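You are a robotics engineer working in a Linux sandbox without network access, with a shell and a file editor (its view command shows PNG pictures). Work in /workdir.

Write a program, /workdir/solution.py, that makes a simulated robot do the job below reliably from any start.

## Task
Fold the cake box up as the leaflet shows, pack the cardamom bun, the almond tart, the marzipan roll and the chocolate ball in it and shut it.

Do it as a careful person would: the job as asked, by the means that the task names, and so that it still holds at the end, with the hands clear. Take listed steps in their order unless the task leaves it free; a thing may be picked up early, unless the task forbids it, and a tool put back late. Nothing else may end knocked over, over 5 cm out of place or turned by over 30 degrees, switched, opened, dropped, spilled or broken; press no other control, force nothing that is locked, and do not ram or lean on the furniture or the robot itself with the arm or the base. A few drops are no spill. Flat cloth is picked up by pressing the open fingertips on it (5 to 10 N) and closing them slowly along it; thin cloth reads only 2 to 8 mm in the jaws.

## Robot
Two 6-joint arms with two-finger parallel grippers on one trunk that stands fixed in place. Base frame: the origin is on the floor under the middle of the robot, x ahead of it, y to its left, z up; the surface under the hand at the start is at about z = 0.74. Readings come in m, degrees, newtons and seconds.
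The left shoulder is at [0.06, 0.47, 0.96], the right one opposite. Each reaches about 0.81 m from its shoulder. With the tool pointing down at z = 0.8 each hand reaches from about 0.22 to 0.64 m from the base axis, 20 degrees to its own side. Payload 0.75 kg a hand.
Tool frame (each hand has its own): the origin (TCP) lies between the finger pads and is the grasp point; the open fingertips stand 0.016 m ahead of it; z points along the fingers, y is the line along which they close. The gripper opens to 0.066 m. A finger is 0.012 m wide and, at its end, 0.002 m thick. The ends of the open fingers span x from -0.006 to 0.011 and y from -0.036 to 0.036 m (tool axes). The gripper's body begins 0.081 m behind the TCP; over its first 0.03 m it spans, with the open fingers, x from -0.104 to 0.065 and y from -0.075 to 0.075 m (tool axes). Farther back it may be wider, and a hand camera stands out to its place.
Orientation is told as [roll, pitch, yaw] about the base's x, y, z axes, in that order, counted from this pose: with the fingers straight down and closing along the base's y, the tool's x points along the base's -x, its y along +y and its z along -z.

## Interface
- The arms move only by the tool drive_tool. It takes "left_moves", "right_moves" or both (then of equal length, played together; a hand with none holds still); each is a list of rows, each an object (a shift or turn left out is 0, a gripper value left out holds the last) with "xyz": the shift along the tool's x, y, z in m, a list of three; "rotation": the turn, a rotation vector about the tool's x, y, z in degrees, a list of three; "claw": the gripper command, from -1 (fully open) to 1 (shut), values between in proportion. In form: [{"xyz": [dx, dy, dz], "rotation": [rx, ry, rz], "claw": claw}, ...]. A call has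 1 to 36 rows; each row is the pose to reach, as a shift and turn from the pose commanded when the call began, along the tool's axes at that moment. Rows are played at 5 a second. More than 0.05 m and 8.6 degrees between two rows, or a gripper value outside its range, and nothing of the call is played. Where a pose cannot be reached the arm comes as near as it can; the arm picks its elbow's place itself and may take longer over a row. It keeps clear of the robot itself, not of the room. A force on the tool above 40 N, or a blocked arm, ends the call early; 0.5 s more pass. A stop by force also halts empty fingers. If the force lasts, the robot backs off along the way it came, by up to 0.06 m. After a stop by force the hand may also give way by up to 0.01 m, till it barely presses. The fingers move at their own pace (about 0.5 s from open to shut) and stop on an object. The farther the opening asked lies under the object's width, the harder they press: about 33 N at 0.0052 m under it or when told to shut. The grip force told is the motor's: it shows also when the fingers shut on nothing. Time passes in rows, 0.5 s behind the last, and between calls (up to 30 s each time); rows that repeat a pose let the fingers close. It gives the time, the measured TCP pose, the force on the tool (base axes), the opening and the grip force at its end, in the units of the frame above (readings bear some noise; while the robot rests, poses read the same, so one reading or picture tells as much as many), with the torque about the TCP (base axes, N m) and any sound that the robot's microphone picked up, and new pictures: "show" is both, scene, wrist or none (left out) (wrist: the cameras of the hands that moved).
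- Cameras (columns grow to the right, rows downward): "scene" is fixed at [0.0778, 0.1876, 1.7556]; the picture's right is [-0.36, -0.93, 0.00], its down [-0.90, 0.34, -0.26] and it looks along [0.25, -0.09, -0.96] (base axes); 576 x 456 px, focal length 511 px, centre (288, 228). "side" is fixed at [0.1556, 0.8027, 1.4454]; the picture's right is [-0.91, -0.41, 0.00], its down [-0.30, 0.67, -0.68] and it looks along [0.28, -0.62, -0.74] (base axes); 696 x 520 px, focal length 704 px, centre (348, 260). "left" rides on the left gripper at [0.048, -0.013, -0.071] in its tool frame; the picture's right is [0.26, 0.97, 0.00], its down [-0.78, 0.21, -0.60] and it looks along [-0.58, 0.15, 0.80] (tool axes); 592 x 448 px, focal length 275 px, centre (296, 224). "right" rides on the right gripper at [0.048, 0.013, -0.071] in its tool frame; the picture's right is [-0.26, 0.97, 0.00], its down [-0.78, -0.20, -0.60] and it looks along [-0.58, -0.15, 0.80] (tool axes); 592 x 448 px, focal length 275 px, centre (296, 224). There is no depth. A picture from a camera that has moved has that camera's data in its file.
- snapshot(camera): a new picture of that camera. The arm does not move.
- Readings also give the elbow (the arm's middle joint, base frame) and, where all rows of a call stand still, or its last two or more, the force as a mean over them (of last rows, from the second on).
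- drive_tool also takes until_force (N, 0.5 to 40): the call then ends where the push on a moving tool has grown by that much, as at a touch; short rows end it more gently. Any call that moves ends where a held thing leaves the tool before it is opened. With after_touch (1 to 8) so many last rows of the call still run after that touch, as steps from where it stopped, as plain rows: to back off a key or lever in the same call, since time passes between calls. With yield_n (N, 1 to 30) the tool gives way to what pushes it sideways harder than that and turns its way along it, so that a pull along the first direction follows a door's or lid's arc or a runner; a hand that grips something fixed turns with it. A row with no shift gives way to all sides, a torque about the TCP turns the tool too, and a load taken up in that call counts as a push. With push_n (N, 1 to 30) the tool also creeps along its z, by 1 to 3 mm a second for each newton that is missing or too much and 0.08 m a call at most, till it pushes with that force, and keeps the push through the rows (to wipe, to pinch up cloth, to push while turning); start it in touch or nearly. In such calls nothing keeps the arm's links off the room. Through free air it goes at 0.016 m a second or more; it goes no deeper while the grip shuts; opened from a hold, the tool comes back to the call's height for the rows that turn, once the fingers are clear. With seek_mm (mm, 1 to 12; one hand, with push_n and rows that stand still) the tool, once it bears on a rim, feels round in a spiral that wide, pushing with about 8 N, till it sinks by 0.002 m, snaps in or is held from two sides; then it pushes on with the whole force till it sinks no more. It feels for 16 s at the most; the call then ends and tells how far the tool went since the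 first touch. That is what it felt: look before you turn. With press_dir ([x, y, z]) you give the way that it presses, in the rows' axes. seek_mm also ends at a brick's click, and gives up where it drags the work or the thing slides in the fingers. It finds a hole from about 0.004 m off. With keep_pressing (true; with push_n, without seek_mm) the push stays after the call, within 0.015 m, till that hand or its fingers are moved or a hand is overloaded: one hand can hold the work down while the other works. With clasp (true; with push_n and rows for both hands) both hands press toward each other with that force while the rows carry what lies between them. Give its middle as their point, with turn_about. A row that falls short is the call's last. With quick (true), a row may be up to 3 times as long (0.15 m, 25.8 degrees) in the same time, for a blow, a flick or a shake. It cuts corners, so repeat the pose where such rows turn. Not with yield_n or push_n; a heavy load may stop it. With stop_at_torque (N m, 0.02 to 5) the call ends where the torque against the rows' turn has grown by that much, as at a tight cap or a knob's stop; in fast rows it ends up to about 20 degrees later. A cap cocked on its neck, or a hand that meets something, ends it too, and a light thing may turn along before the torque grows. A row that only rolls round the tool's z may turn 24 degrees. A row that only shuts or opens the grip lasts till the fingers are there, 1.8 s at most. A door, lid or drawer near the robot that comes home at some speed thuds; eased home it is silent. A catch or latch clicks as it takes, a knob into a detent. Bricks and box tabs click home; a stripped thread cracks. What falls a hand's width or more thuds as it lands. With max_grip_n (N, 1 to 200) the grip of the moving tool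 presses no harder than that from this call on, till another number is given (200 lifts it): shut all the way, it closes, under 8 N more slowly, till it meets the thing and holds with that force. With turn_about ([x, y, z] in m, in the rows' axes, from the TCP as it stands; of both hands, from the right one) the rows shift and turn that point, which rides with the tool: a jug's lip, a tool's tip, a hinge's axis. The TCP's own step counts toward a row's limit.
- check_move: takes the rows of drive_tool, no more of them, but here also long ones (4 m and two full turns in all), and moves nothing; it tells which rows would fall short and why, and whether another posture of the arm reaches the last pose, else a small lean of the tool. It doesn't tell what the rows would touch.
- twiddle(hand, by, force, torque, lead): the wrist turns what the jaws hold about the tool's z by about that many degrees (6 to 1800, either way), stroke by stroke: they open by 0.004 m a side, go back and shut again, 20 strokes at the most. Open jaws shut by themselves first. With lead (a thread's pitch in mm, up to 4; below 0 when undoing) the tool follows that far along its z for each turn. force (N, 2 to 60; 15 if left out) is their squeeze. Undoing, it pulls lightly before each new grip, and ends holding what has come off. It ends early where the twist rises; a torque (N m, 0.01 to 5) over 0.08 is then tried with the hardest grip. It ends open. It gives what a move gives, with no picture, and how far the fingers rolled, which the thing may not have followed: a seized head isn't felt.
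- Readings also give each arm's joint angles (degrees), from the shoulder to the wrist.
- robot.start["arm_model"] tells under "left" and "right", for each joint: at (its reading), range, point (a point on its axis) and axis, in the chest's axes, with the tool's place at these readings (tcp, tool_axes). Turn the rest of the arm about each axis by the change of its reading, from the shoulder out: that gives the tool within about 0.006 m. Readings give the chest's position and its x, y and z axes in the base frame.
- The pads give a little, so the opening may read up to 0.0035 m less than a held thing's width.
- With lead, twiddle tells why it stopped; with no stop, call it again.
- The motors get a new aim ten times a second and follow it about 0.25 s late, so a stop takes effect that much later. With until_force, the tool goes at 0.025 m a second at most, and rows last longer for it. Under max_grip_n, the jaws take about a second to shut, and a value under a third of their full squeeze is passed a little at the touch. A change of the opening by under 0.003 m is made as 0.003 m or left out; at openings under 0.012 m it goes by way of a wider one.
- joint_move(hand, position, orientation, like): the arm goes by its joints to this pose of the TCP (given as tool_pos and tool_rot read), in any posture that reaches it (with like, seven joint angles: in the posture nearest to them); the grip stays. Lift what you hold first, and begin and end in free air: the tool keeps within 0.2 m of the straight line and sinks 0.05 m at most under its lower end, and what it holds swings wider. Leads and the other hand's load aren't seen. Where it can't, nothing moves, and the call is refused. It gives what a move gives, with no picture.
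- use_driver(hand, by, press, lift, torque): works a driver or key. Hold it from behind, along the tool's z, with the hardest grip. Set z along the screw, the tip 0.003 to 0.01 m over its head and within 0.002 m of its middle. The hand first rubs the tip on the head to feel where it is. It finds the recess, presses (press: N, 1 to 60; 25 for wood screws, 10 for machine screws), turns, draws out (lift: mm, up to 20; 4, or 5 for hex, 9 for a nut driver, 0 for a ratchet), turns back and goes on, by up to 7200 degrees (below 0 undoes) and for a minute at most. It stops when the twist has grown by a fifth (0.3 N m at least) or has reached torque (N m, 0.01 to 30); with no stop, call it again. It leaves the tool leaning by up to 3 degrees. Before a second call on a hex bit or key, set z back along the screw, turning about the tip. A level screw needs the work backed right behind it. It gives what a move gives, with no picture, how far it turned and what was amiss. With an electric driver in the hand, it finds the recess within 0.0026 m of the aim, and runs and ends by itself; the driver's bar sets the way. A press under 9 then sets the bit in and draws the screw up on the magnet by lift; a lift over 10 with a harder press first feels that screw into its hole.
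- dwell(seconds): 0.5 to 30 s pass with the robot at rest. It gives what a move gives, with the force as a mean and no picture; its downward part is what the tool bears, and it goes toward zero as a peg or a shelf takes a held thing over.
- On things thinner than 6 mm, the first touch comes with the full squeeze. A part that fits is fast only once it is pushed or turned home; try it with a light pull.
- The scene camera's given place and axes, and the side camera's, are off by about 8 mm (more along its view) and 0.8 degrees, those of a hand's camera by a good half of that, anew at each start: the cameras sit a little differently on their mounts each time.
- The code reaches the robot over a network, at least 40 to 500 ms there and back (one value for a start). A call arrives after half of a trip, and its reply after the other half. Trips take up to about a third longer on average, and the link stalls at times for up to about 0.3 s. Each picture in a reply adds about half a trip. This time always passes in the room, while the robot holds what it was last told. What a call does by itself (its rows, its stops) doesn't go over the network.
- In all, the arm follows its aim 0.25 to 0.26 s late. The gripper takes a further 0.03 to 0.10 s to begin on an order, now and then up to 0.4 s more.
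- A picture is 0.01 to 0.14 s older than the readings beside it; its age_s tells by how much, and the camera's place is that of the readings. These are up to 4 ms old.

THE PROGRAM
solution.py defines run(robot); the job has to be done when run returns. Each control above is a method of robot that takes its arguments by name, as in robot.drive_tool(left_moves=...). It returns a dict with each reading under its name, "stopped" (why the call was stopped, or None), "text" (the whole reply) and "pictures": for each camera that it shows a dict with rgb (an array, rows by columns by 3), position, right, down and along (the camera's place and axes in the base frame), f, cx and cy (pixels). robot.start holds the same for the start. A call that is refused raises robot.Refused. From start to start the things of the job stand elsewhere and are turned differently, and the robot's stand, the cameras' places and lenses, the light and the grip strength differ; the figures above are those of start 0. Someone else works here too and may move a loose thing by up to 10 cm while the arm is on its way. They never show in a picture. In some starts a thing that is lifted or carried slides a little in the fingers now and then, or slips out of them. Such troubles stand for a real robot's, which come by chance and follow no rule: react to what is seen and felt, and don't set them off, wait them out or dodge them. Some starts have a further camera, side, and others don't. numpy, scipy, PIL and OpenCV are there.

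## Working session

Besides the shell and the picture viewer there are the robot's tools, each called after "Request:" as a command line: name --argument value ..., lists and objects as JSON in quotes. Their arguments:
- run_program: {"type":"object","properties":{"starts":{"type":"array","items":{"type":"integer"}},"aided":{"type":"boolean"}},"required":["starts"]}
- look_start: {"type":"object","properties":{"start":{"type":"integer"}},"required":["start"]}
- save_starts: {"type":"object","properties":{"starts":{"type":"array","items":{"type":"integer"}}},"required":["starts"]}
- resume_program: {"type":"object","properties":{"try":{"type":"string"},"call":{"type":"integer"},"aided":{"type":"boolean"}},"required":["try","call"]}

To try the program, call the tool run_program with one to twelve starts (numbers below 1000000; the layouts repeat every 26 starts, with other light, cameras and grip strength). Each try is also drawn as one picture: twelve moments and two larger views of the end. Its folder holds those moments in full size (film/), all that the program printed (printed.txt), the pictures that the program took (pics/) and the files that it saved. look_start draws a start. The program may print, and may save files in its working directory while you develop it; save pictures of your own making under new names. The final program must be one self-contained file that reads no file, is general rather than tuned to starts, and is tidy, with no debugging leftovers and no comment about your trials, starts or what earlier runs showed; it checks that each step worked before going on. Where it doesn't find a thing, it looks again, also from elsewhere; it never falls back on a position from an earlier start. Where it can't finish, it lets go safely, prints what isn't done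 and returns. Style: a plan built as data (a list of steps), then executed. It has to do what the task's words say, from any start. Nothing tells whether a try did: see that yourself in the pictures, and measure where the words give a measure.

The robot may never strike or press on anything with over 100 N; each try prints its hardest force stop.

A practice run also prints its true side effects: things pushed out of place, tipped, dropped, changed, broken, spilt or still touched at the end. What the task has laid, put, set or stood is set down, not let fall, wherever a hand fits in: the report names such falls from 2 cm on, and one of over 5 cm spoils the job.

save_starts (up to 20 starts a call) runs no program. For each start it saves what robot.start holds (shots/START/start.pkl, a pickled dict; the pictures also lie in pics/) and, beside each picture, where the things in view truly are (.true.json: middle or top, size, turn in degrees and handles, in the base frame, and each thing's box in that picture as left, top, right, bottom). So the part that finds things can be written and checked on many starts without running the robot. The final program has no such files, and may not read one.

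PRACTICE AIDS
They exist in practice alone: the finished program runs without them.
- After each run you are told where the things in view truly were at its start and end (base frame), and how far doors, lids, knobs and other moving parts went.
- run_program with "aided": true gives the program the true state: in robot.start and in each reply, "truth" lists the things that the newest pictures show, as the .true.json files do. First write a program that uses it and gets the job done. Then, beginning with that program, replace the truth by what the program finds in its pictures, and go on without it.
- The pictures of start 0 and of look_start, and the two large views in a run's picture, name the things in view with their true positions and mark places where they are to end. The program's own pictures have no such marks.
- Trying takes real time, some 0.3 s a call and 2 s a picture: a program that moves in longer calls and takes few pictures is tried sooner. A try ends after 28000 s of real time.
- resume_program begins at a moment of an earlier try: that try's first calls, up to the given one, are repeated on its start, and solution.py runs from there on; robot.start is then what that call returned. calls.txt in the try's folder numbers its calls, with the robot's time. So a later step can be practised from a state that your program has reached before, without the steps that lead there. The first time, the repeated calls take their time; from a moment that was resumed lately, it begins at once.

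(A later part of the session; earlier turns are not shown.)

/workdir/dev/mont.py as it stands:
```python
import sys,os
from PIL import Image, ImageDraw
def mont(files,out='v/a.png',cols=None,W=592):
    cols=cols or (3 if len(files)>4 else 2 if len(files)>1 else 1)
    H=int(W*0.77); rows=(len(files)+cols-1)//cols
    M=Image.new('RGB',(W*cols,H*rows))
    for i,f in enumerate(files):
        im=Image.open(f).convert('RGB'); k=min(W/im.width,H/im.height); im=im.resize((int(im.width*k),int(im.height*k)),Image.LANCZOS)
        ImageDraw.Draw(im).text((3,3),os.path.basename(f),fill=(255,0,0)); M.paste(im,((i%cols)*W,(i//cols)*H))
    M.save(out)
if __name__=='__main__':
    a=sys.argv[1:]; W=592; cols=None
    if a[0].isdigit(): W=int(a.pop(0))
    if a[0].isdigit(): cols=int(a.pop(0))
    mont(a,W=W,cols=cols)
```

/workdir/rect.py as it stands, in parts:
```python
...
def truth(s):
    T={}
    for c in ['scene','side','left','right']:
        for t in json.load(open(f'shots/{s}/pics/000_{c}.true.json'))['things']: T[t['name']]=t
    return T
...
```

View /workdir/v/a.png

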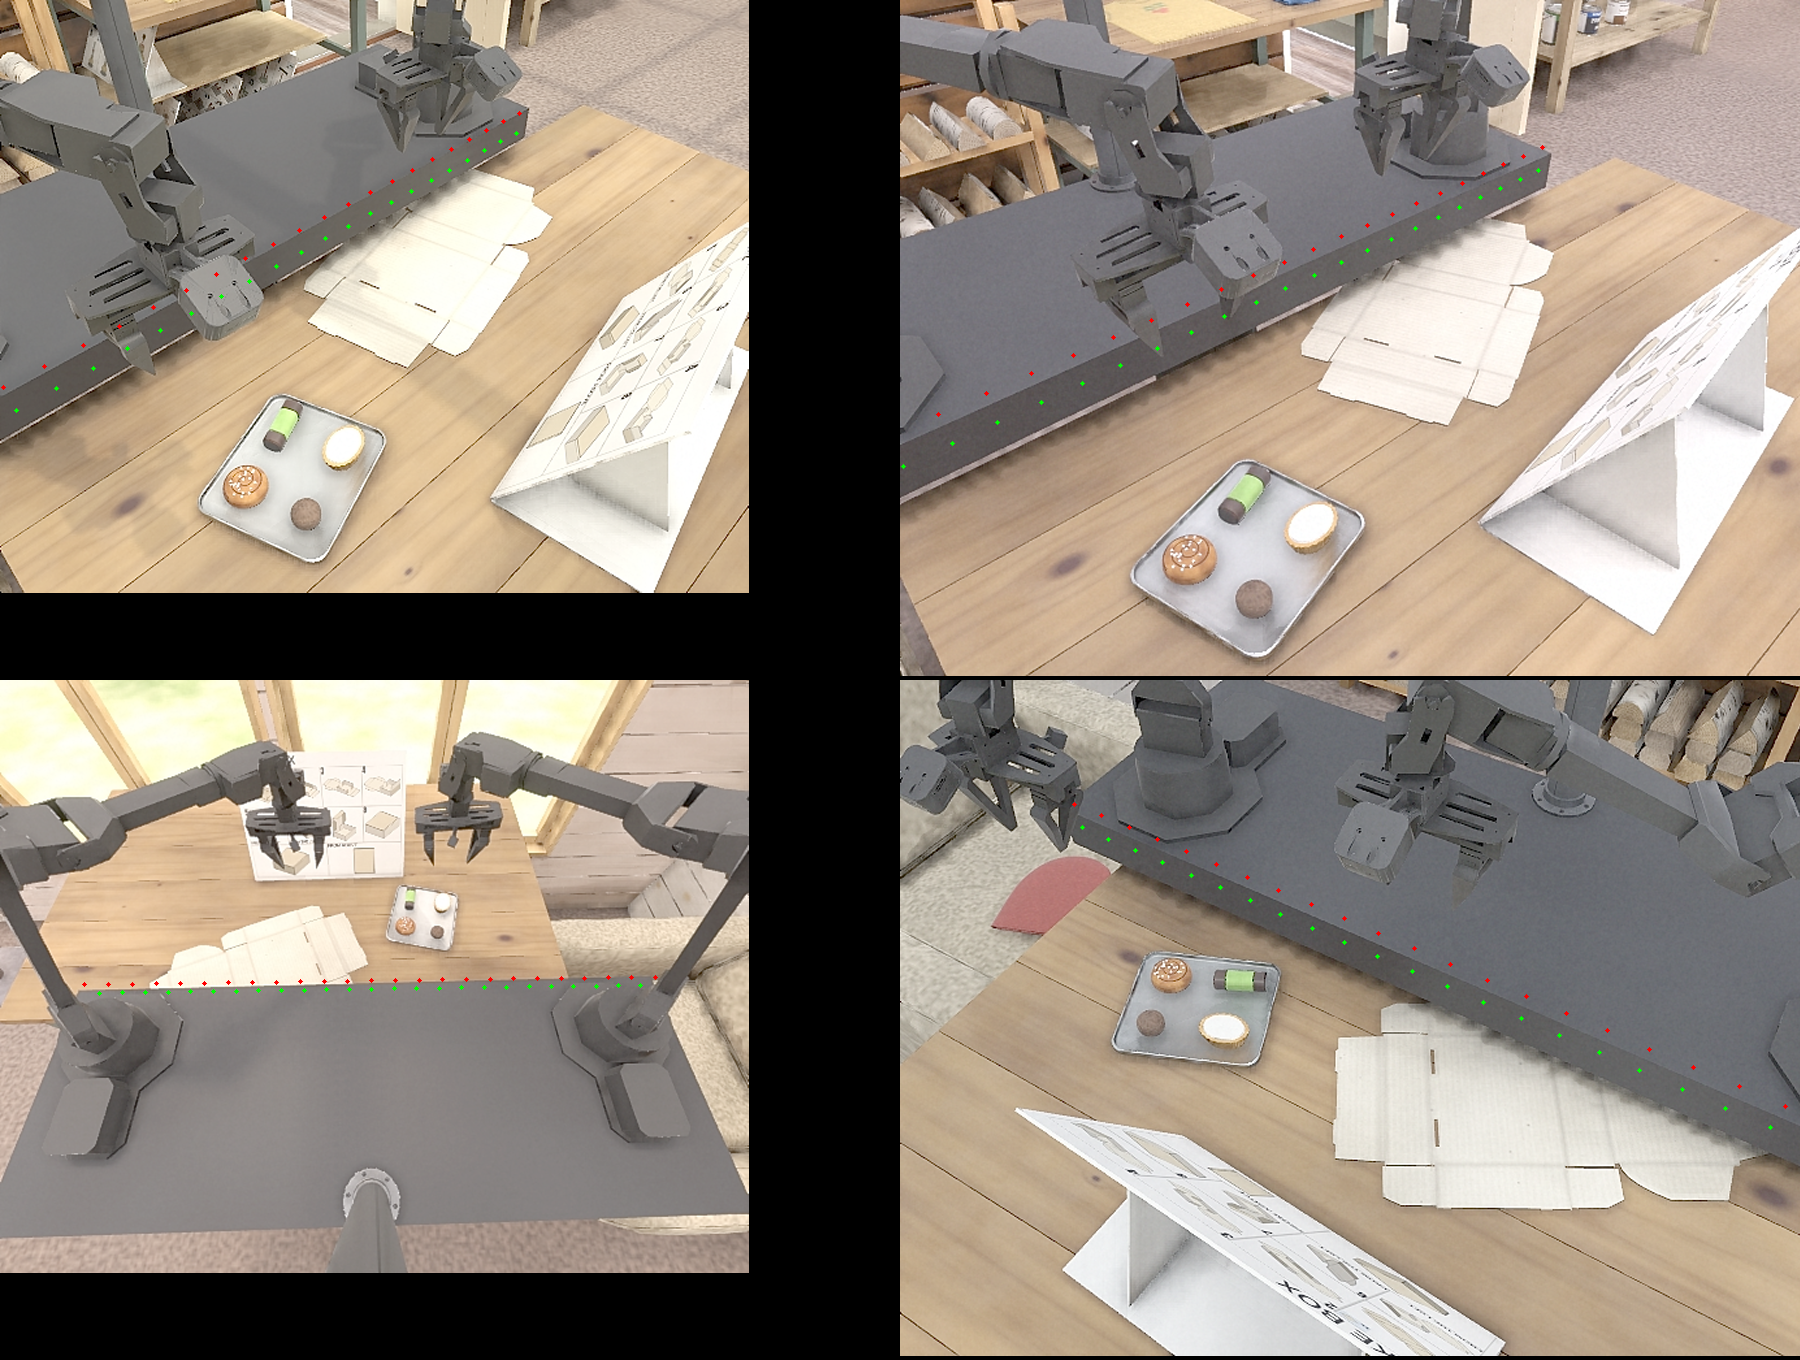

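```bash
cd /workdir; cat > dev/kin.py <<'E'
import numpy as np, cv2, pickle, os, time, sys
from scipy.spatial.transform import Rotation as Rot
np.set_printoptions(precision=4, suppress=True, linewidth=200)
R0 = np.diag([-1., 1., -1.])
def rpy2R(a): return Rot.from_euler('xyz', a, degrees=True).as_matrix() @ R0
def rv(v): return cv2.Rodrigues(np.radians(np.array(v,float)))[0]
def rvec(R): return Rot.from_matrix(R).as_rotvec(degrees=True)
def unit(v): v=np.array(v,float); return v/np.linalg.norm(v)
def axes(z, y):
    z=unit(z); y=np.array(y,float); y=unit(y-z*(y@z)); return np.column_stack([np.cross(y,z),y,z])
def Rx(a): c,s=np.cos(a),np.sin(a); return np.array([[1,0,0],[0,c,-s],[0,s,c]])
def Ry(a): c,s=np.cos(a),np.sin(a); return np.array([[c,0,s],[0,1,0],[-s,0,c]])
def Rz(a): c,s=np.cos(a),np.sin(a); return np.array([[c,-s,0],[s,c,0],[0,0,1]])
RT=np.array([[0,0,1],[0,1,0],[-1,0,0.]])
SH={'left':np.array([0.06,0.47,0.96]),'right':np.array([0.06,-0.47,0.96])}
SG={'left':np.array([-1,1,1,-1,1,-1.]),'right':np.ones(6)}
LU=np.hypot(0.3,0.05955); AU=np.arctan2(0.05955,0.3); LF=0.3; LT=0.1998
QLO=np.radians([-175,-104,2,-175,-105,-175]); QHI=np.radians([175,70,178,175,126,175])
def qread(h,r): return np.radians(np.array(r[h+'_joint angles'])[[0,1,3,4,5,6]])*SG[h]
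def fk(h,q,jac=False):
    A=Rz(q[0]); e=SH[h]+A@Ry(q[1])@[0.05955,0,0.3]; F=A@Ry(q[1]+q[2]-np.pi/2); w=e+F[:,0]*LF
    G=F@Rx(q[3]); H=G@Ry(q[4]); R=H@Rx(q[5])@RT; p=w+R[:,2]*LT
    if not jac: return p,R
    ax=[np.array([0,0,1.]),A[:,1],A[:,1],F[:,0],G[:,1],H[:,0]]; pt=[SH[h],SH[h],e,w,w,w]
    return np.array([np.r_[np.cross(a,p-o),a] for a,o in zip(ax,pt)]).T
def ik(h,p,R,near):
    w=p-R[:,2]*LT-SH[h]; a=np.arctan2(w[1],w[0]); r=np.hypot(w[0],w[1]); d=np.linalg.norm(w)
    if d>LU+LF-1e-4: return None
    b=np.arctan2(r,w[2])-np.arccos((LU**2+d*d-LF**2)/(2*LU*d)); el=np.pi-np.arccos((LU**2+LF**2-d*d)/(2*LU*LF))
    q2=b-AU; q3=el+AU
    M=(Rz(a)@Ry(q2+q3-np.pi/2)).T@R@RT.T
    best=None
    for sg in (1,-1):
        q5=sg*np.arccos(np.clip(M[0,0],-1,1)); q4=np.arctan2(sg*M[1,0],-sg*M[2,0]); q6=np.arctan2(sg*M[0,1],sg*M[0,2])
        q=np.array([a,q2,q3,q4,q5,q6])
        if best is None or np.abs(q-near).sum()<np.abs(best-near).sum(): best=q
    return best
E
cat > dev/ctl.py <<'E'
LOG=open('log.txt','w')
def log(*a): print(*a,file=LOG,flush=True)
def claw(w): return float(np.clip(1-2*w/0.066,-1,1))
BAND=np.radians([0.17,1.1,0.45,0.25,0.4,0.3])
class Arm:
    def __init__(s,h,r):
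        s.h=h; s.read(r); s.q=s.qm.copy(); s.lag=np.zeros(6); s.bias=np.zeros(6); s.cmd=fk(h,s.q); s.des=s.cmd; s.moved=np.zeros(6)
    def read(s,r):
        h=s.h; s.p=np.array(r[h+'_tool_pos']); s.R=rpy2R(r[h+'_tool_rot']); q=qread(h,r); q2=ik(h,s.p,s.R,q)
        s.qm=q2 if q2 is not None and np.abs(q2-q).max()<0.004 else q
        s.F=np.array(r[h+'_ft_force']); s.w=r[h+'_width']; s.gf=r[h+'_finger_force']
    def toq(s,p,R):
        q=ik(s.h,p,R,s.q)
        if q is None or (q<QLO).any() or (q>QHI).any(): raise ValueError(f'{s.h} out of reach {p} {None if q is None else np.degrees(q)}')
        return q
    def step(s,p,R):
        q=s.toq(p,R); d=q-s.q; s.moved+=np.abs(d); s.lag=np.clip(s.lag+4*d,-BAND,BAND); s.q=q; s.des=(p,R)
        return fk(s.h,np.clip(q+s.lag-s.bias,QLO,QHI))
class Bot:
    def __init__(s, robot):
        s.r=robot; s.arm={h:Arm(h,robot.start) for h in SH}; s.truth={}; s.take(robot.start); s.n=0; s.shots=[]
    def take(s,r):
        s.last=r
        for a in s.arm.values(): a.read(r)
        for t in r.get('truth') or []: s.truth[t['name']]=t
    def poses(s,h,way,vel,w):
        p,R=s.arm[h].des; out=[]
        for q in way:
            p1,R1=np.array(q[0],float),q[1]; g=q[2] if len(q)>2 else None
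            d=rvec(R.T@R1)
            n=max(1,int(np.ceil(max(np.linalg.norm(p1-p)/vel,np.linalg.norm(d)/w)-1e-6)))
            for i in range(1,n+1): out.append((p+(p1-p)*i/n,R@rv(d*i/n),g))
            p,R=p1,R1
        return out
    def go(s,left=None,right=None,vel=0.025,w=5,show='none',hold=0,free=False,tag='',**kw):
        P={h:s.poses(h,wy,vel,w) for h,wy in (('left',left),('right',right)) if wy}
        n=max(len(v) for v in P.values())+hold
        for h in P:
            P[h]+= [P[h][-1]]*(n-len(P[h])); a=s.arm[h]; a.moved[:]=0
            P[h]=[a.step(p,R)+(g,) for p,R,g in P[h]]
        while True:
            bad=None; prev={h:s.arm[h].cmd+(None,) for h in P}
            for i in range(len(P[h])):
                if any(np.linalg.norm(P[h][i][0]-prev[h][0])>0.049 or np.linalg.norm(rvec(prev[h][1].T@P[h][i][1]))>8.4 for h in P): bad=i; break
                prev={h:P[h][i] for h in P}
            if bad is None: break
            for h in P:
                (p0,Ra,g0),(p1,Rb,g1)=prev[h],P[h][bad]; P[h].insert(bad,((p0+p1)/2,Ra@rv(rvec(Ra.T@Rb)/2),g1))
        n=len(P[h])
        for i in range(0,n,36):
            a={}
            for h in P:
                p0,Rc=s.arm[h].cmd; rr=[]
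                for p,R,g in P[h][i:i+36]:
                    row={'xyz':(Rc.T@(p-p0)).tolist(),'rotation':rvec(Rc.T@R).tolist()}
                    if g is not None: row['claw']=claw(g)
                    rr.append(row)
                a[h+'_moves']=rr
            if show!='none' and i+36>=n: a['show']=show
            r=s.r.drive_tool(**a,**kw); s.take(r); s.n+=1; s.keep(r)
            for h in P: s.arm[h].cmd=P[h][i:i+36][-1][:2]
            extra=[l for l in r['text'].split('\n') if not l.startswith(('left','right','time_s','chest')) or 'short' in l]
            if extra: log('   TEXT',extra)
            if r['stopped']:
                log('STOP',r['stopped'])
                for h in P:
                    a=s.arm[h]; a.q=a.qm.copy(); a.lag[:]=0; a.bias[:]=0; a.cmd=a.des=fk(h,a.q)
                break
        for h in P:
            a=s.arm[h]; p,R=fk(h,a.q)
            log(s.n,tag,h[0],'t',r['time_s'],a.p,'e',np.round((a.p-p)*1000,1),np.round(np.degrees(a.qm-a.q),1),'F',a.F,'w',a.w,a.gf)
            if free: a.bias+=np.where(a.moved>BAND,0.4,0)*(a.qm-a.q)
        return r
    def keep(s,r):
        for c,p in (r.get('pictures') or {}).items():
            s.shots.append(dict(p,cam=c,n=s.n,q={h:a.qm for h,a in s.arm.items()},lag={h:a.lag.copy() for h,a in s.arm.items()},w={h:a.w for h,a in s.arm.items()},truth=dict(s.truth)))
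    def snap(s,*cs):
        for c in cs: r=s.r.snapshot(camera=c); s.take(r); s.n+=1; s.keep(r)
        return r['pictures'][c]
    def frame(s):
        T=s.truth
        for a,b_,k in (('right side','left side',0),('back wall','front wall',-90)):
            if 'cake box '+a in T and 'cake box '+b_ in T:
                a=np.array(T['cake box '+a]['pivot'])-np.array(T['cake box '+b_]['pivot']); break
        c=np.array(T['cake box']['centre']); c[2]=0.74
        return c, rv([0,0,np.degrees(np.arctan2(a[1],a[0]))+k])
    def angles(s):
        log('  ANG',{n[9:]:t['now'] for n,t in s.truth.items() if 'now' in t and abs(t['now'])>0.4}, s.truth['cake box']['centre'], s.truth['cake box']['yaw'], s.truth['cake box']['tilt'])
    def dump(s): pickle.dump(s.shots,open('shots.pkl','wb'))
E
cat > dev/e3.py <<'E'
def run(robot):
    b=Bot(robot); c,B=b.frame(); rng=np.random.default_rng(int(c[0]*1000))
    W=lambda x,y,z: c+B@np.array([x,y,z])/1000
    park={'left':(np.array([0.30,0.45,1.0]),R0),'right':(np.array([0.30,-0.35,1.0]),R0)}
    b.go(left=[park['left']],right=[park['right']],free=True); b.snap('scene','side')
    for h in ('left','right'):
        k=0
        while k<18:
            if h=='left': lean=rng.uniform(-35,35,2); yaw=rng.uniform(-130,60); p=W(rng.uniform(-50,120),rng.uniform(-130,230),rng.uniform(60,170))
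            else: lean=np.array([rng.uniform(10,50),rng.uniform(-30,20)]); yaw=rng.uniform(-30,120); p=W(rng.uniform(-70,100),rng.uniform(-200,20),rng.uniform(60,170))
            R=rv([*lean,0])@rv([0,0,yaw])@R0
            q=ik(h,p,R,b.arm[h].q)
            if q is None or (q<QLO+.1).any() or (q>QHI-.1).any() or q[4]<0.3 or q[2]<0.6: continue
            pts=np.array([p+R@[x,y,z] for x in(-.11,.07) for y in (-.08,.08) for z in (-.08,-.15)])
            if pts[:,0].min()<0.18 or pts[:,0].max()>c[0]+0.23 or pts[:,2].min()<0.80: continue
            a=b.arm[h]; sv=a.q.copy()
            n=int(np.abs(q-sv).max()/0.08)+1
            way=[fk(h,sv+(q-sv)*i/n)+(0.066 if k%6 else [0.04,0.02,0.008][k//6],) for i in range(1,n+1)]
            if min(w[0][2] for w in way)<0.785: continue
            b.go(**{h:way},free=True,hold=1,vel=0.035,w=7); b.snap(h); k+=1
        p,R=b.arm[h].des
        b.go(**{h:[(p+[0,0,0.08],R),park[h]]},free=True)
    b.dump()
E
cat dev/kin.py dev/ctl.py dev/e3.py > solution.py
```

```text
(no output)
```

Request:
run_program --starts '[3,19]' --aided true

```text
start 3: the program crashed; ended at 4 s after 2 calls; force stops 0; side effects: none; picture: runs/005_start3/film.png
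truly, at the start (base frame, m): cake box middle [0.373, 0.099, 0.741], turned -2.0 degrees; cardamom bun middle [0.399, -0.226, 0.757], turned -41.0 degrees; cake box inside top [0.373, 0.101, 0.743], turned -2.0 degrees; almond tart middle [0.522, -0.211, 0.757], turned 43.0 degrees; marzipan roll middle [0.457, -0.153, 0.756], turned 54.0 degrees; chocolate ball middle [0.459, -0.283, 0.759], turned -41.0 degrees; cake tray middle [0.46, -0.217, 0.745], turned -41.0 degrees; cake box inner wall middle [0.368, -0.063, 0.741], turned to -0.0 degrees (shut 90.0, open 0.0); cake box left side middle [0.255, 0.103, 0.741], turned to -0.0 degrees (shut 90.0, open 0.0); cake box left front ear middle [0.252, 0.0, 0.741], turned to -0.0 degrees (shut 90.0, open 0.0); cake box wall top middle [0.369, -0.034, 0.741], turned to -0.0 degrees (shut 90.0, open 0.0); cake box front wall middle [0.37, -0.004, 0.741], turned to -0.0 degrees (shut 90.0, open 0.0); cake box left back ear middle [0.258, 0.205, 0.741], turned to 0.0 degrees (shut 90.0, open 0.0); cake box right front ear middle [0.488, -0.006, 0.741], turned to -0.0 degrees (shut 90.0, open 0.0); cake box back wall middle [0.376, 0.203, 0.741], turned to -0.0 degrees (shut 90.0, open 0.0); cake box right side middle [0.491, 0.096, 0.741], turned to -0.0 degrees (shut 90.0, open 0.0)
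truly, at the end (base frame, m): cake box middle [0.373, 0.099, 0.741], turned -2.0 degrees; cardamom bun middle [0.399, -0.226, 0.757], turned -41.0 degrees; cake box inside top [0.373, 0.101, 0.743], turned -2.0 degrees; almond tart middle [0.522, -0.211, 0.757], turned 43.0 degrees; marzipan roll middle [0.457, -0.153, 0.756], turned 54.0 degrees; chocolate ball middle [0.459, -0.283, 0.759], turned -41.0 degrees; cake box lid flap middle [0.381, 0.394, 0.741], turned to 0.0 degrees (shut 90.0, open 0.0); cake box left lid wing middle [0.271, 0.307, 0.741], turned to 0.0 degrees (shut 90.0, open 0.0); cake box lid middle [0.378, 0.301, 0.741], turned to 0.0 degrees (shut 90.0, open 0.0); cake tray middle [0.46, -0.217, 0.745], turned -41.0 degrees; cake box right lid wing middle [0.486, 0.301, 0.741], turned to 0.0 degrees (shut 90.0, open 0.0); cake box left back ear middle [0.258, 0.205, 0.741], turned to 0.0 degrees (shut 90.0, open 0.0); cake box back wall middle [0.376, 0.203, 0.741], turned to -0.0 degrees (shut 90.0, open 0.0); cake box inner wall middle [0.368, -0.063, 0.741], turned to -0.0 degrees (shut 90.0, open 0.0); cake box right back ear middle [0.494, 0.199, 0.741], turned to 0.0 degrees (shut 90.0, open 0.0); cake box wall top middle [0.369, -0.034, 0.741], turned to -0.0 degrees (shut 90.0, open 0.0)
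truly, parts that move: cake box inner wall turns from 90 (shut) to 0 (open) degrees: -0 at the start, -0 to -0 on the way, -0 at the end; cake box left side turns from 90 (shut) to 0 (open) degrees: -0 at the start, -0 to -0 on the way, -0 at the end; cake box left front ear turns from 90 (shut) to 0 (open) degrees: -0 at the start, -0 to -0 on the way, -0 at the end; cake box wall top turns from 90 (shut) to 0 (open) degrees: -0 at the start, -0 to -0 on the way, -0 at the end; cake box front wall turns from 90 (shut) to 0 (open) degrees: -0 at the start, -0 to -0 on the way, -0 at the end; cake box left back ear turns from 90 (shut) to 0 (open) degrees: 0 at the start, 0 to 0 on the way, 0 at the end; cake box right front ear turns from 90 (shut) to 0 (open) degrees: -0 at the start, -0 to -0 on the way, -0 at the end; cake box back wall turns from 90 (shut) to 0 (open) degrees: -0 at the start, -0 to -0 on the way, -0 at the end
Traceback (most recent call last):
  File "solution.py", line 131, in run
    b.go(left=[park['left']],right=[park['right']],free=True); b.snap('scene','side')
                                                               ~~~~~~^^^^^^^^^^^^^^^^
  File "solution.py", line 115, in snap
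    for c in cs: r=s.r.snapshot(camera=c); s.take(r); s.n+=1; s.keep(r)
                                           ~~~~~~^^^
  File "solution.py", line 61, in take
    for a in s.arm.values(): a.read(r)
                             ~~~~~~^^^
  File "solution.py", line 46, in read
    h=s.h; s.p=np.array(r[h+'_tool_pos']); s.R=rpy2R(r[h+'_tool_rot']); q=qread(h,r); q2=ik(h,s.p,s.R,q)
                        ~^^^^^^^^^^^^^^^
KeyError: 'left_tool_pos'

start 19: the program crashed; ended at 4 s after 2 calls; force stops 0; side effects: none; picture: runs/005_start19/film.png
truly, at the start (base frame, m): cake box middle [0.314, 0.13, 0.741], turned -5.0 degrees; cardamom bun middle [0.374, -0.297, 0.757], turned 47.0 degrees; cake box inside top [0.314, 0.132, 0.743], turned -5.0 degrees; almond tart middle [0.364, -0.173, 0.757], turned 131.0 degrees; marzipan roll middle [0.304, -0.236, 0.756], turned 142.0 degrees; chocolate ball middle [0.433, -0.238, 0.759], turned 47.0 degrees; cake box front wall middle [0.305, 0.027, 0.741], turned to -0.0 degrees (shut 90.0, open 0.0); cake box wall top middle [0.303, -0.002, 0.741], turned to -0.0 degrees (shut 90.0, open 0.0); cake box right front ear middle [0.423, 0.018, 0.741], turned to -0.0 degrees (shut 90.0, open 0.0); cake box right side middle [0.432, 0.12, 0.741], turned to -0.0 degrees (shut 90.0, open 0.0); cake box inner wall middle [0.3, -0.032, 0.741], turned to -0.0 degrees (shut 90.0, open 0.0); cake box left front ear middle [0.188, 0.038, 0.741], turned to -0.0 degrees (shut 90.0, open 0.0); cake box back wall middle [0.323, 0.233, 0.741], turned to -0.0 degrees (shut 90.0, open 0.0); cake box left side middle [0.196, 0.14, 0.741], turned to -0.0 degrees (shut 90.0, open 0.0); cake box right back ear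 middle [0.44, 0.223, 0.741], turned to 0.0 degrees (shut 90.0, open 0.0); cake tray middle [0.367, -0.235, 0.745], turned 47.0 degrees
truly, at the end (base frame, m): cake box middle [0.314, 0.13, 0.741], turned -5.0 degrees; cardamom bun middle [0.374, -0.297, 0.757], turned 47.0 degrees; cake box inside top [0.314, 0.132, 0.743], turned -5.0 degrees; almond tart middle [0.364, -0.173, 0.757], turned 131.0 degrees; marzipan roll middle [0.304, -0.236, 0.756], turned 142.0 degrees; chocolate ball middle [0.433, -0.238, 0.759], turned 47.0 degrees; cake box lid flap middle [0.338, 0.424, 0.741], turned to 0.0 degrees (shut 90.0, open 0.0); cake box lid middle [0.331, 0.331, 0.741], turned to 0.0 degrees (shut 90.0, open 0.0); cake box left lid wing middle [0.224, 0.343, 0.741], turned to 0.0 degrees (shut 90.0, open 0.0); cake tray middle [0.367, -0.235, 0.745], turned 47.0 degrees; cake box right lid wing middle [0.438, 0.325, 0.741], turned to 0.0 degrees (shut 90.0, open 0.0); cake box back wall middle [0.323, 0.233, 0.741], turned to -0.0 degrees (shut 90.0, open 0.0); cake box left back ear middle [0.205, 0.242, 0.741], turned to 0.0 degrees (shut 90.0, open 0.0); cake box right back ear middle [0.44, 0.223, 0.741], turned to 0.0 degrees (shut 90.0, open 0.0); cake box inner wall middle [0.3, -0.032, 0.741], turned to -0.0 degrees (shut 90.0, open 0.0); cake box left side middle [0.196, 0.14, 0.741], turned to -0.0 degrees (shut 90.0, open 0.0)
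truly, parts that move: cake box front wall turns from 90 (shut) to 0 (open) degrees: -0 at the start, -0 to -0 on the way, -0 at the end; cake box wall top turns from 90 (shut) to 0 (open) degrees: -0 at the start, -0 to -0 on the way, -0 at the end; cake box right front ear turns from 90 (shut) to 0 (open) degrees: -0 at the start, -0 to -0 on the way, -0 at the end; cake box right side turns from 90 (shut) to 0 (open) degrees: -0 at the start, -0 to -0 on the way, -0 at the end; cake box inner wall turns from 90 (shut) to 0 (open) degrees: -0 at the start, -0 to -0 on the way, -0 at the end; cake box left front ear turns from 90 (shut) to 0 (open) degrees: -0 at the start, -0 to -0 on the way, -0 at the end; cake box back wall turns from 90 (shut) to 0 (open) degrees: -0 at the start, -0 to -0 on the way, -0 at the end; cake box left side turns from 90 (shut) to 0 (open) degrees: -0 at the start, -0 to -0 on the way, -0 at the end
Traceback (most recent call last):
  File "solution.py", line 131, in run
    b.go(left=[park['left']],right=[park['right']],free=True); b.snap('scene','side')
                                                               ~~~~~~^^^^^^^^^^^^^^^^
  File "solution.py", line 115, in snap
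    for c in cs: r=s.r.snapshot(camera=c); s.take(r); s.n+=1; s.keep(r)
                                           ~~~~~~^^^
  File "solution.py", line 61, in take
    for a in s.arm.values(): a.read(r)
                             ~~~~~~^^^
  File "solution.py", line 46, in read
    h=s.h; s.p=np.array(r[h+'_tool_pos']); s.R=rpy2R(r[h+'_tool_rot']); q=qread(h,r); q2=ik(h,s.p,s.R,q)
                        ~^^^^^^^^^^^^^^^
KeyError: 'left_tool_pos'
```

```bash
cd /workdir; sed -i "s/        for a in s.arm.values(): a.read(r)/        for a in s.arm.values():\n            if 'left_tool_pos' in r: a.read(r)/" dev/ctl.py; cat dev/kin.py dev/ctl.py dev/e3.py > solution.py
```

```text
(no output)
```

Request:
run_program --starts '[3,19]' --aided true

```text
start 3: the program ran to its end; ended at 179 s after 80 calls; force stops 0; side effects: none; picture: runs/006_start3/film.png
truly, at the start (base frame, m): cake box middle [0.373, 0.099, 0.741], turned -2.0 degrees; cardamom bun middle [0.399, -0.226, 0.757], turned -41.0 degrees; cake box inside top [0.373, 0.101, 0.743], turned -2.0 degrees; almond tart middle [0.522, -0.211, 0.757], turned 43.0 degrees; marzipan roll middle [0.457, -0.153, 0.756], turned 54.0 degrees; chocolate ball middle [0.459, -0.283, 0.759], turned -41.0 degrees; cake tray middle [0.46, -0.217, 0.745], turned -41.0 degrees; cake box inner wall middle [0.368, -0.063, 0.741], turned to -0.0 degrees (shut 90.0, open 0.0); cake box left side middle [0.255, 0.103, 0.741], turned to -0.0 degrees (shut 90.0, open 0.0); cake box left front ear middle [0.252, 0.0, 0.741], turned to -0.0 degrees (shut 90.0, open 0.0); cake box wall top middle [0.369, -0.034, 0.741], turned to -0.0 degrees (shut 90.0, open 0.0); cake box front wall middle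 [0.37, -0.004, 0.741], turned to -0.0 degrees (shut 90.0, open 0.0); cake box left back ear middle [0.258, 0.205, 0.741], turned to 0.0 degrees (shut 90.0, open 0.0); cake box right front ear middle [0.488, -0.006, 0.741], turned to -0.0 degrees (shut 90.0, open 0.0); cake box back wall middle [0.376, 0.203, 0.741], turned to -0.0 degrees (shut 90.0, open 0.0); cake box right side middle [0.491, 0.096, 0.741], turned to -0.0 degrees (shut 90.0, open 0.0)
truly, at the end (base frame, m): cake box middle [0.373, 0.099, 0.741], turned -2.0 degrees; cardamom bun middle [0.399, -0.226, 0.757], turned -41.0 degrees; cake box inside top [0.373, 0.101, 0.743], turned -2.0 degrees; almond tart middle [0.522, -0.211, 0.757], turned 43.0 degrees; marzipan roll middle [0.457, -0.153, 0.756], turned 54.0 degrees; chocolate ball middle [0.459, -0.283, 0.759], turned -41.0 degrees; cake box lid flap middle [0.381, 0.394, 0.741], turned to 0.0 degrees (shut 90.0, open 0.0); cake box left lid wing middle [0.271, 0.307, 0.741], turned to 0.0 degrees (shut 90.0, open 0.0); cake box lid middle [0.378, 0.301, 0.741], turned to 0.0 degrees (shut 90.0, open 0.0); cake tray middle [0.46, -0.217, 0.745], turned -41.0 degrees; cake box right lid wing middle [0.486, 0.301, 0.741], turned to 0.0 degrees (shut 90.0, open 0.0); cake box left back ear middle [0.258, 0.205, 0.741], turned to 0.0 degrees (shut 90.0, open 0.0); cake box back wall middle [0.376, 0.203, 0.741], turned to -0.0 degrees (shut 90.0, open 0.0); cake box inner wall middle [0.368, -0.063, 0.741], turned to -0.0 degrees (shut 90.0, open 0.0); cake box right back ear middle [0.494, 0.199, 0.741], turned to 0.0 degrees (shut 90.0, open 0.0); cake box wall top middle [0.369, -0.034, 0.741], turned to -0.0 degrees (shut 90.0, open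 0.0)
truly, parts that move: cake box inner wall turns from 90 (shut) to 0 (open) degrees: -0 at the start, -0 to -0 on the way, -0 at the end; cake box left side turns from 90 (shut) to 0 (open) degrees: -0 at the start, -0 to -0 on the way, -0 at the end; cake box left front ear turns from 90 (shut) to 0 (open) degrees: -0 at the start, -0 to -0 on the way, -0 at the end; cake box wall top turns from 90 (shut) to 0 (open) degrees: -0 at the start, -0 to -0 on the way, -0 at the end; cake box front wall turns from 90 (shut) to 0 (open) degrees: -0 at the start, -0 to -0 on the way, -0 at the end; cake box left back ear turns from 90 (shut) to 0 (open) degrees: 0 at the start, 0 to 0 on the way, 0 at the end; cake box right front ear turns from 90 (shut) to 0 (open) degrees: -0 at the start, -0 to -0 on the way, -0 at the end; cake box back wall turns from 90 (shut) to 0 (open) degrees: -0 at the start, -0 to -0 on the way, -0 at the end

start 19: the program ran to its end; ended at 194 s after 77 calls; force stops 0; side effects: none; picture: runs/006_start19/film.png
truly, at the start (base frame, m): cake box middle [0.314, 0.13, 0.741], turned -5.0 degrees; cardamom bun middle [0.374, -0.297, 0.757], turned 47.0 degrees; cake box inside top [0.314, 0.132, 0.743], turned -5.0 degrees; almond tart middle [0.364, -0.173, 0.757], turned 131.0 degrees; marzipan roll middle [0.304, -0.236, 0.756], turned 142.0 degrees; chocolate ball middle [0.433, -0.238, 0.759], turned 47.0 degrees; cake box front wall middle [0.305, 0.027, 0.741], turned to -0.0 degrees (shut 90.0, open 0.0); cake box wall top middle [0.303, -0.002, 0.741], turned to -0.0 degrees (shut 90.0, open 0.0); cake box right front ear middle [0.423, 0.018, 0.741], turned to -0.0 degrees (shut 90.0, open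 0.0); cake box right side middle [0.432, 0.12, 0.741], turned to -0.0 degrees (shut 90.0, open 0.0); cake box inner wall middle [0.3, -0.032, 0.741], turned to -0.0 degrees (shut 90.0, open 0.0); cake box left front ear middle [0.188, 0.038, 0.741], turned to -0.0 degrees (shut 90.0, open 0.0); cake box back wall middle [0.323, 0.233, 0.741], turned to -0.0 degrees (shut 90.0, open 0.0); cake box left side middle [0.196, 0.14, 0.741], turned to -0.0 degrees (shut 90.0, open 0.0); cake box right back ear middle [0.44, 0.223, 0.741], turned to 0.0 degrees (shut 90.0, open 0.0); cake tray middle [0.367, -0.235, 0.745], turned 47.0 degrees
truly, at the end (base frame, m): cake box middle [0.314, 0.13, 0.741], turned -5.0 degrees; cardamom bun middle [0.374, -0.297, 0.757], turned 47.0 degrees; cake box inside top [0.314, 0.132, 0.743], turned -5.0 degrees; almond tart middle [0.364, -0.173, 0.757], turned 131.0 degrees; marzipan roll middle [0.304, -0.236, 0.756], turned 142.0 degrees; chocolate ball middle [0.433, -0.238, 0.759], turned 47.0 degrees; cake box lid flap middle [0.338, 0.424, 0.741], turned to 0.0 degrees (shut 90.0, open 0.0); cake box lid middle [0.331, 0.331, 0.741], turned to 0.0 degrees (shut 90.0, open 0.0); cake box left lid wing middle [0.224, 0.343, 0.741], turned to 0.0 degrees (shut 90.0, open 0.0); cake tray middle [0.367, -0.235, 0.745], turned 47.0 degrees; cake box right lid wing middle [0.438, 0.325, 0.741], turned to 0.0 degrees (shut 90.0, open 0.0); cake box back wall middle [0.323, 0.233, 0.741], turned to -0.0 degrees (shut 90.0, open 0.0); cake box left back ear middle [0.205, 0.242, 0.741], turned to 0.0 degrees (shut 90.0, open 0.0); cake box right back ear middle [0.44, 0.223, 0.741], turned to 0.0 degrees (shut 90.0, open 0.0); cake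 box inner wall middle [0.3, -0.032, 0.741], turned to -0.0 degrees (shut 90.0, open 0.0); cake box left side middle [0.196, 0.14, 0.741], turned to -0.0 degrees (shut 90.0, open 0.0)
truly, parts that move: cake box front wall turns from 90 (shut) to 0 (open) degrees: -0 at the start, -0 to -0 on the way, -0 at the end; cake box wall top turns from 90 (shut) to 0 (open) degrees: -0 at the start, -0 to -0 on the way, -0 at the end; cake box right front ear turns from 90 (shut) to 0 (open) degrees: -0 at the start, -0 to -0 on the way, -0 at the end; cake box right side turns from 90 (shut) to 0 (open) degrees: -0 at the start, -0 to -0 on the way, -0 at the end; cake box inner wall turns from 90 (shut) to 0 (open) degrees: -0 at the start, -0 to -0 on the way, -0 at the end; cake box left front ear turns from 90 (shut) to 0 (open) degrees: -0 at the start, -0 to -0 on the way, -0 at the end; cake box back wall turns from 90 (shut) to 0 (open) degrees: -0 at the start, -0 to -0 on the way, -0 at the end; cake box left side turns from 90 (shut) to 0 (open) degrees: -0 at the start, -0 to -0 on the way, -0 at the end
```

```bash
cd /workdir; cut -c1-130 runs/006_start3/log.txt | head -30; python3 dev/mont.py 400 4 $(ls runs/006_start3/pics/*_left.png | sed -n 2,9p)  $(ls runs/006_start3/pics/*_right.png | sed -n 2,5p)
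```

```text
1  l t 3.8 [0.2995 0.4484 0.9993] e [-0.5 -1.6 -0.7] [ 0.6 -0.2  0.3 -1.2 -0.4  1. ] F [10.4 -1.2  4.7] w 0.0659 0.1
1  r t 3.8 [ 0.2974 -0.3515  1.0014] e [-2.6 -1.5  1.4] [-0.2 -0.9  0.6  0.2 -0.1 -0.4] F [5.6 4.1 1. ] w 0.0659 0.1
4  l t 8.0 [0.339  0.2309 0.8708] e [-1.  -1.8 -1.6] [-0.1  0.4 -0.4 -0.4  0.2 -0.1] F [-8.3 11.   0.3] w 0.04 0.1
6  l t 14.1 [0.4521 0.1895 0.8928] e [-2.  -1.7 -4. ] [-0.1  0.5 -0.  -0.6  0.  -0.3] F [-19.8  15.   -2.7] w 0.0659 0.0
8  l t 20.0 [0.4327 0.1257 0.8757] e [-1.4 -0.5 -0.5] [-0.1 -0.1  0.1 -0.2 -0.1  0.2] F [ 10.2 -12.2  -3. ] w 0.0659 0.1
10  l t 26.9 [0.4169 0.2731 0.8148] e [-3.4 -2.1 -2.2] [-0.2  0.5 -0.2 -0.4  0.7  0.2] F [-0.9 -0.4  4. ] w 0.0659 0.0
12  l t 30.9 [0.4314 0.2364 0.8734] e [-0.2 -0.6 -3.2] [-0.2  0.6 -0.2  0.2  0.1 -0.2] F [-1.6  1.6 -4.8] w 0.0659 0.2
14  l t 32.8 [0.4715 0.2316 0.8997] e [-0.4  0.3 -1.1] [ 0.1  0.1  0.1 -0.2 -0.   0. ] F [-14.   10.3  -2. ] w 0.0659 0.0
16  l t 36.0 [0.4301 0.2123 0.8752] e [ 0.8 -1.8  1.2] [ 0.  -0.3  0.2  0.1 -0.7  0.1] F [  9.3 -12.1  -3.6] w 0.02 0.0
18  l t 41.1 [0.4304 0.1339 0.8222] e [ 1.6 -1.2 -0.4] [ 0.1  0.2 -0.4 -0.  -0.1 -0.2] F [-10.6  11.3   1.9] w 0.0659 0.1
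21  l t 50.4 [0.4191 0.1819 0.861 ] e [-2.1  0.9 -1.2] [-0.  -0.1  0.5 -0.  -0.1  0.1] F [11.  -5.  -5.1] w 0.0659 0.1
24  l t 60.7 [ 0.3915 -0.0261  0.858 ] e [-1.   0.9 -1.8] [-0.1  0.4 -0.6  0.5  0.7 -0.5] F [-14.3  15.5   1.8] w 0.0659 0.0
27  l t 69.8 [0.4214 0.1342 0.8993] e [-0.6  1.8 -2.6] [-0.1  0.   0.6  0.4 -0.2 -0.1] F [ 18.6 -18.6  -1.6] w 0.0659 0.1
29  l t 74.1 [0.3884 0.2908 0.8794] e [ 0.2 -0.9  3.2] [ 0.2 -0.6  0.1 -1.1 -0.3  0.4] F [11.9 -5.9 -2. ] w 0.0659 0.0
31  l t 78.4 [ 0.3218 -0.0199  0.8868] e [ 1.   0.9 -0.9] [-0.1  0.2 -0.3  0.7  0.3 -0.5] F [-12.4  21.   -2.5] w 0.0081 0.0
33  l t 82.1 [0.4091 0.2389 0.8088] e [ 0.9 -1.7  0.6] [ 0.1 -0.2  0.1  0.1 -0.6  0.3] F [  7.  -10.6  -6.3] w 0.0659 0.0
35  l t 88.2 [0.4168 0.2778 0.8421] e [-1.6 -1.5 -0.3] [-0.2  0.1 -0.1 -0.1  0.3 -0.2] F [-1.7  0.7 -7.2] w 0.0659 0.0
37  l t 93.7 [0.326  0.1141 0.8055] e [ 0.2 -0.8  1.2] [-0.1 -0.1 -0.2  0.4  0.2 -0.1] F [ 9.7 -7.4 -5.8] w 0.0659 0.1
39  l t 95.6 [0.3506 0.1128 0.8925] e [0.  1.9 0.4] [ 0.2 -0.2  0.2  0.1  0.1  0.3] F [-1.1  0.1 -7. ] w 0.0659 0.1
41  l t 98.0 [0.4098 0.0809 0.8135] e [-0.4  1.  -2.9] [ 0.   0.4 -0.3  0.3  0.4 -0.4] F [-14.2   9.1   2.5] w 0.0659 0.1
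43  l t 103.7 [0.2977 0.4499 1.0006] e [-2.3 -0.1  0.6] [ 0.6 -1.   0.7 -0.9 -0.5  1. ] F [10.5 -1.   0.9] w 0.0659 0.0
44  r t 107.0 [ 0.3889 -0.0147  0.8152] e [-0.7 -0.7 -6.9] [ 0.3  0.8 -0.1 -1.9  0.   2. ] F [-5.3 -8.4  3. ] w 0.04 0.1
46  r t 112.8 [ 0.3853 -0.0065  0.8219] e [-0.5 -0.9 -5.4] [ 0.   0.7 -0.3 -0.3  0.5  0.1] F [ -8.7 -10.3   2.1] w 0.0659 0.1
48  r t 118.3 [0.3297 0.0848 0.7965] e [-0.1 -1.8 -5.3] [-0.1  0.5  0.1  0.   0.  -0.3] F [-14.2 -26.1   2. ] w 0.0659 0.1
50  r t 121.6 [ 0.4597 -0.0541  0.8644] e [ 0.8  0.7 -1.1] [-0.1  0.3 -0.1  0.6 -0.3 -1. ] F [11.6 13.8 -4.6] w 0.0659 0.0
52  r t 124.1 [ 0.4667 -0.1037  0.873 ] e [-0.3 -0.7 -0.1] [-0.   0.1 -0.2  0.2  0.6 -0.4] F [ 1.   0.3 -8. ] w 0.0659 0.0
54  r t 128.6 [ 0.4027 -0.0176  0.8012] e [-0.1 -0.9 -1.6] [-0.   0.1  0.1 -0.2 -0.   0.6] F [ -9.3 -14.5   3.1] w 0.0659 0.1
56  r t 131.3 [0.4052 0.0532 0.9043] e [-0.6  0.6 -0.4] [ 0.1  0.2 -0.3 -0.   0.2  0.2] F [-20.6 -20.5  -2.1] w 0.02 0.1
58  r t 135.2 [ 0.334  -0.0773  0.8518] e [1.3 0.1 1.4] [ 0.  -0.3  0.3 -0.4 -0.6  0.1] F [10.4 12.8 -3.4] w 0.0659 0.1
60  r t 137.9 [0.4047 0.0454 0.7986] e [-1.1 -2.2 -2.1] [ 0.  -0.1  0.4 -0.2  0.1 -0.3] F [-12.4 -17.8   2.3] w 0.0659 0.1
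```

View /workdir/v/a.png

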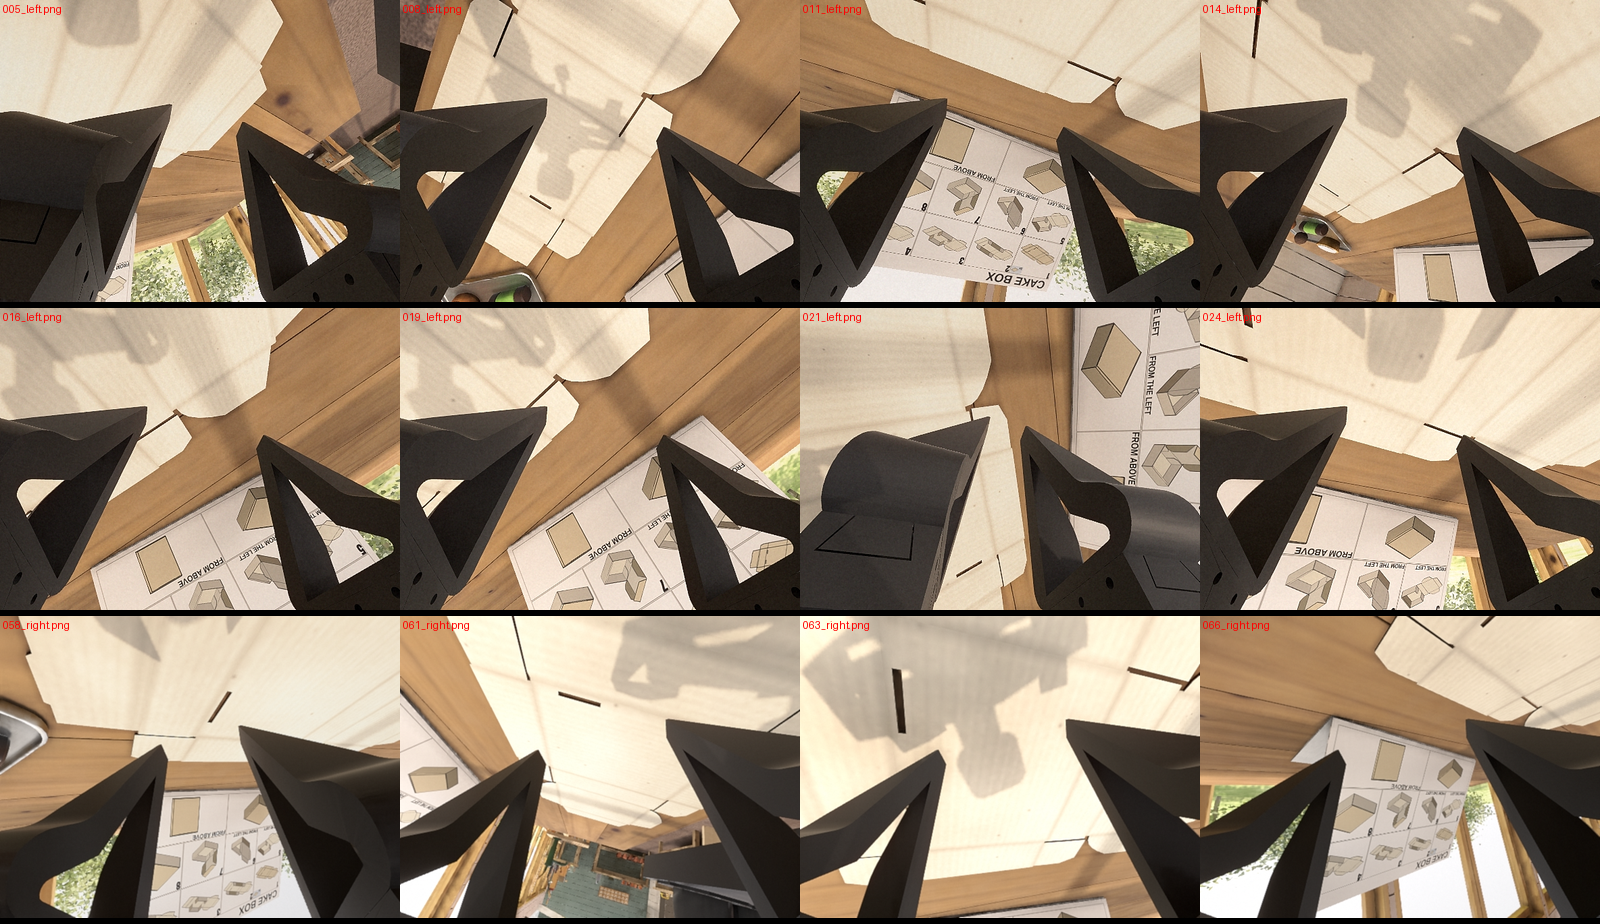

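```bash
cd /workdir; python3 -c "
from PIL import Image
import numpy as np
a=Image.open('runs/006_start3/pics/021_left.png').convert('RGB').crop((200,110,350,230)).resize((750,600),Image.BICUBIC)
b=Image.open('runs/003_start3/pics/014_left.png').convert('RGB').crop((230,120,380,240)).resize((750,600),Image.BICUBIC)
c=Image.open('runs/003_start3/pics/019_right.png').convert('RGB').crop((130,30,430,270)).resize((750,600),Image.BICUBIC)
d=Image.open('runs/006_start3/pics/063_right.png').convert('RGB').crop((160,110,460,350)).resize((750,600),Image.BICUBIC)
M=np.vstack([np.hstack([a,b]),np.hstack([c,d])]); Image.fromarray((255*(M/255.)**0.7).astype('u1')).save('v/a.png')"
```

```text
(no output)
```

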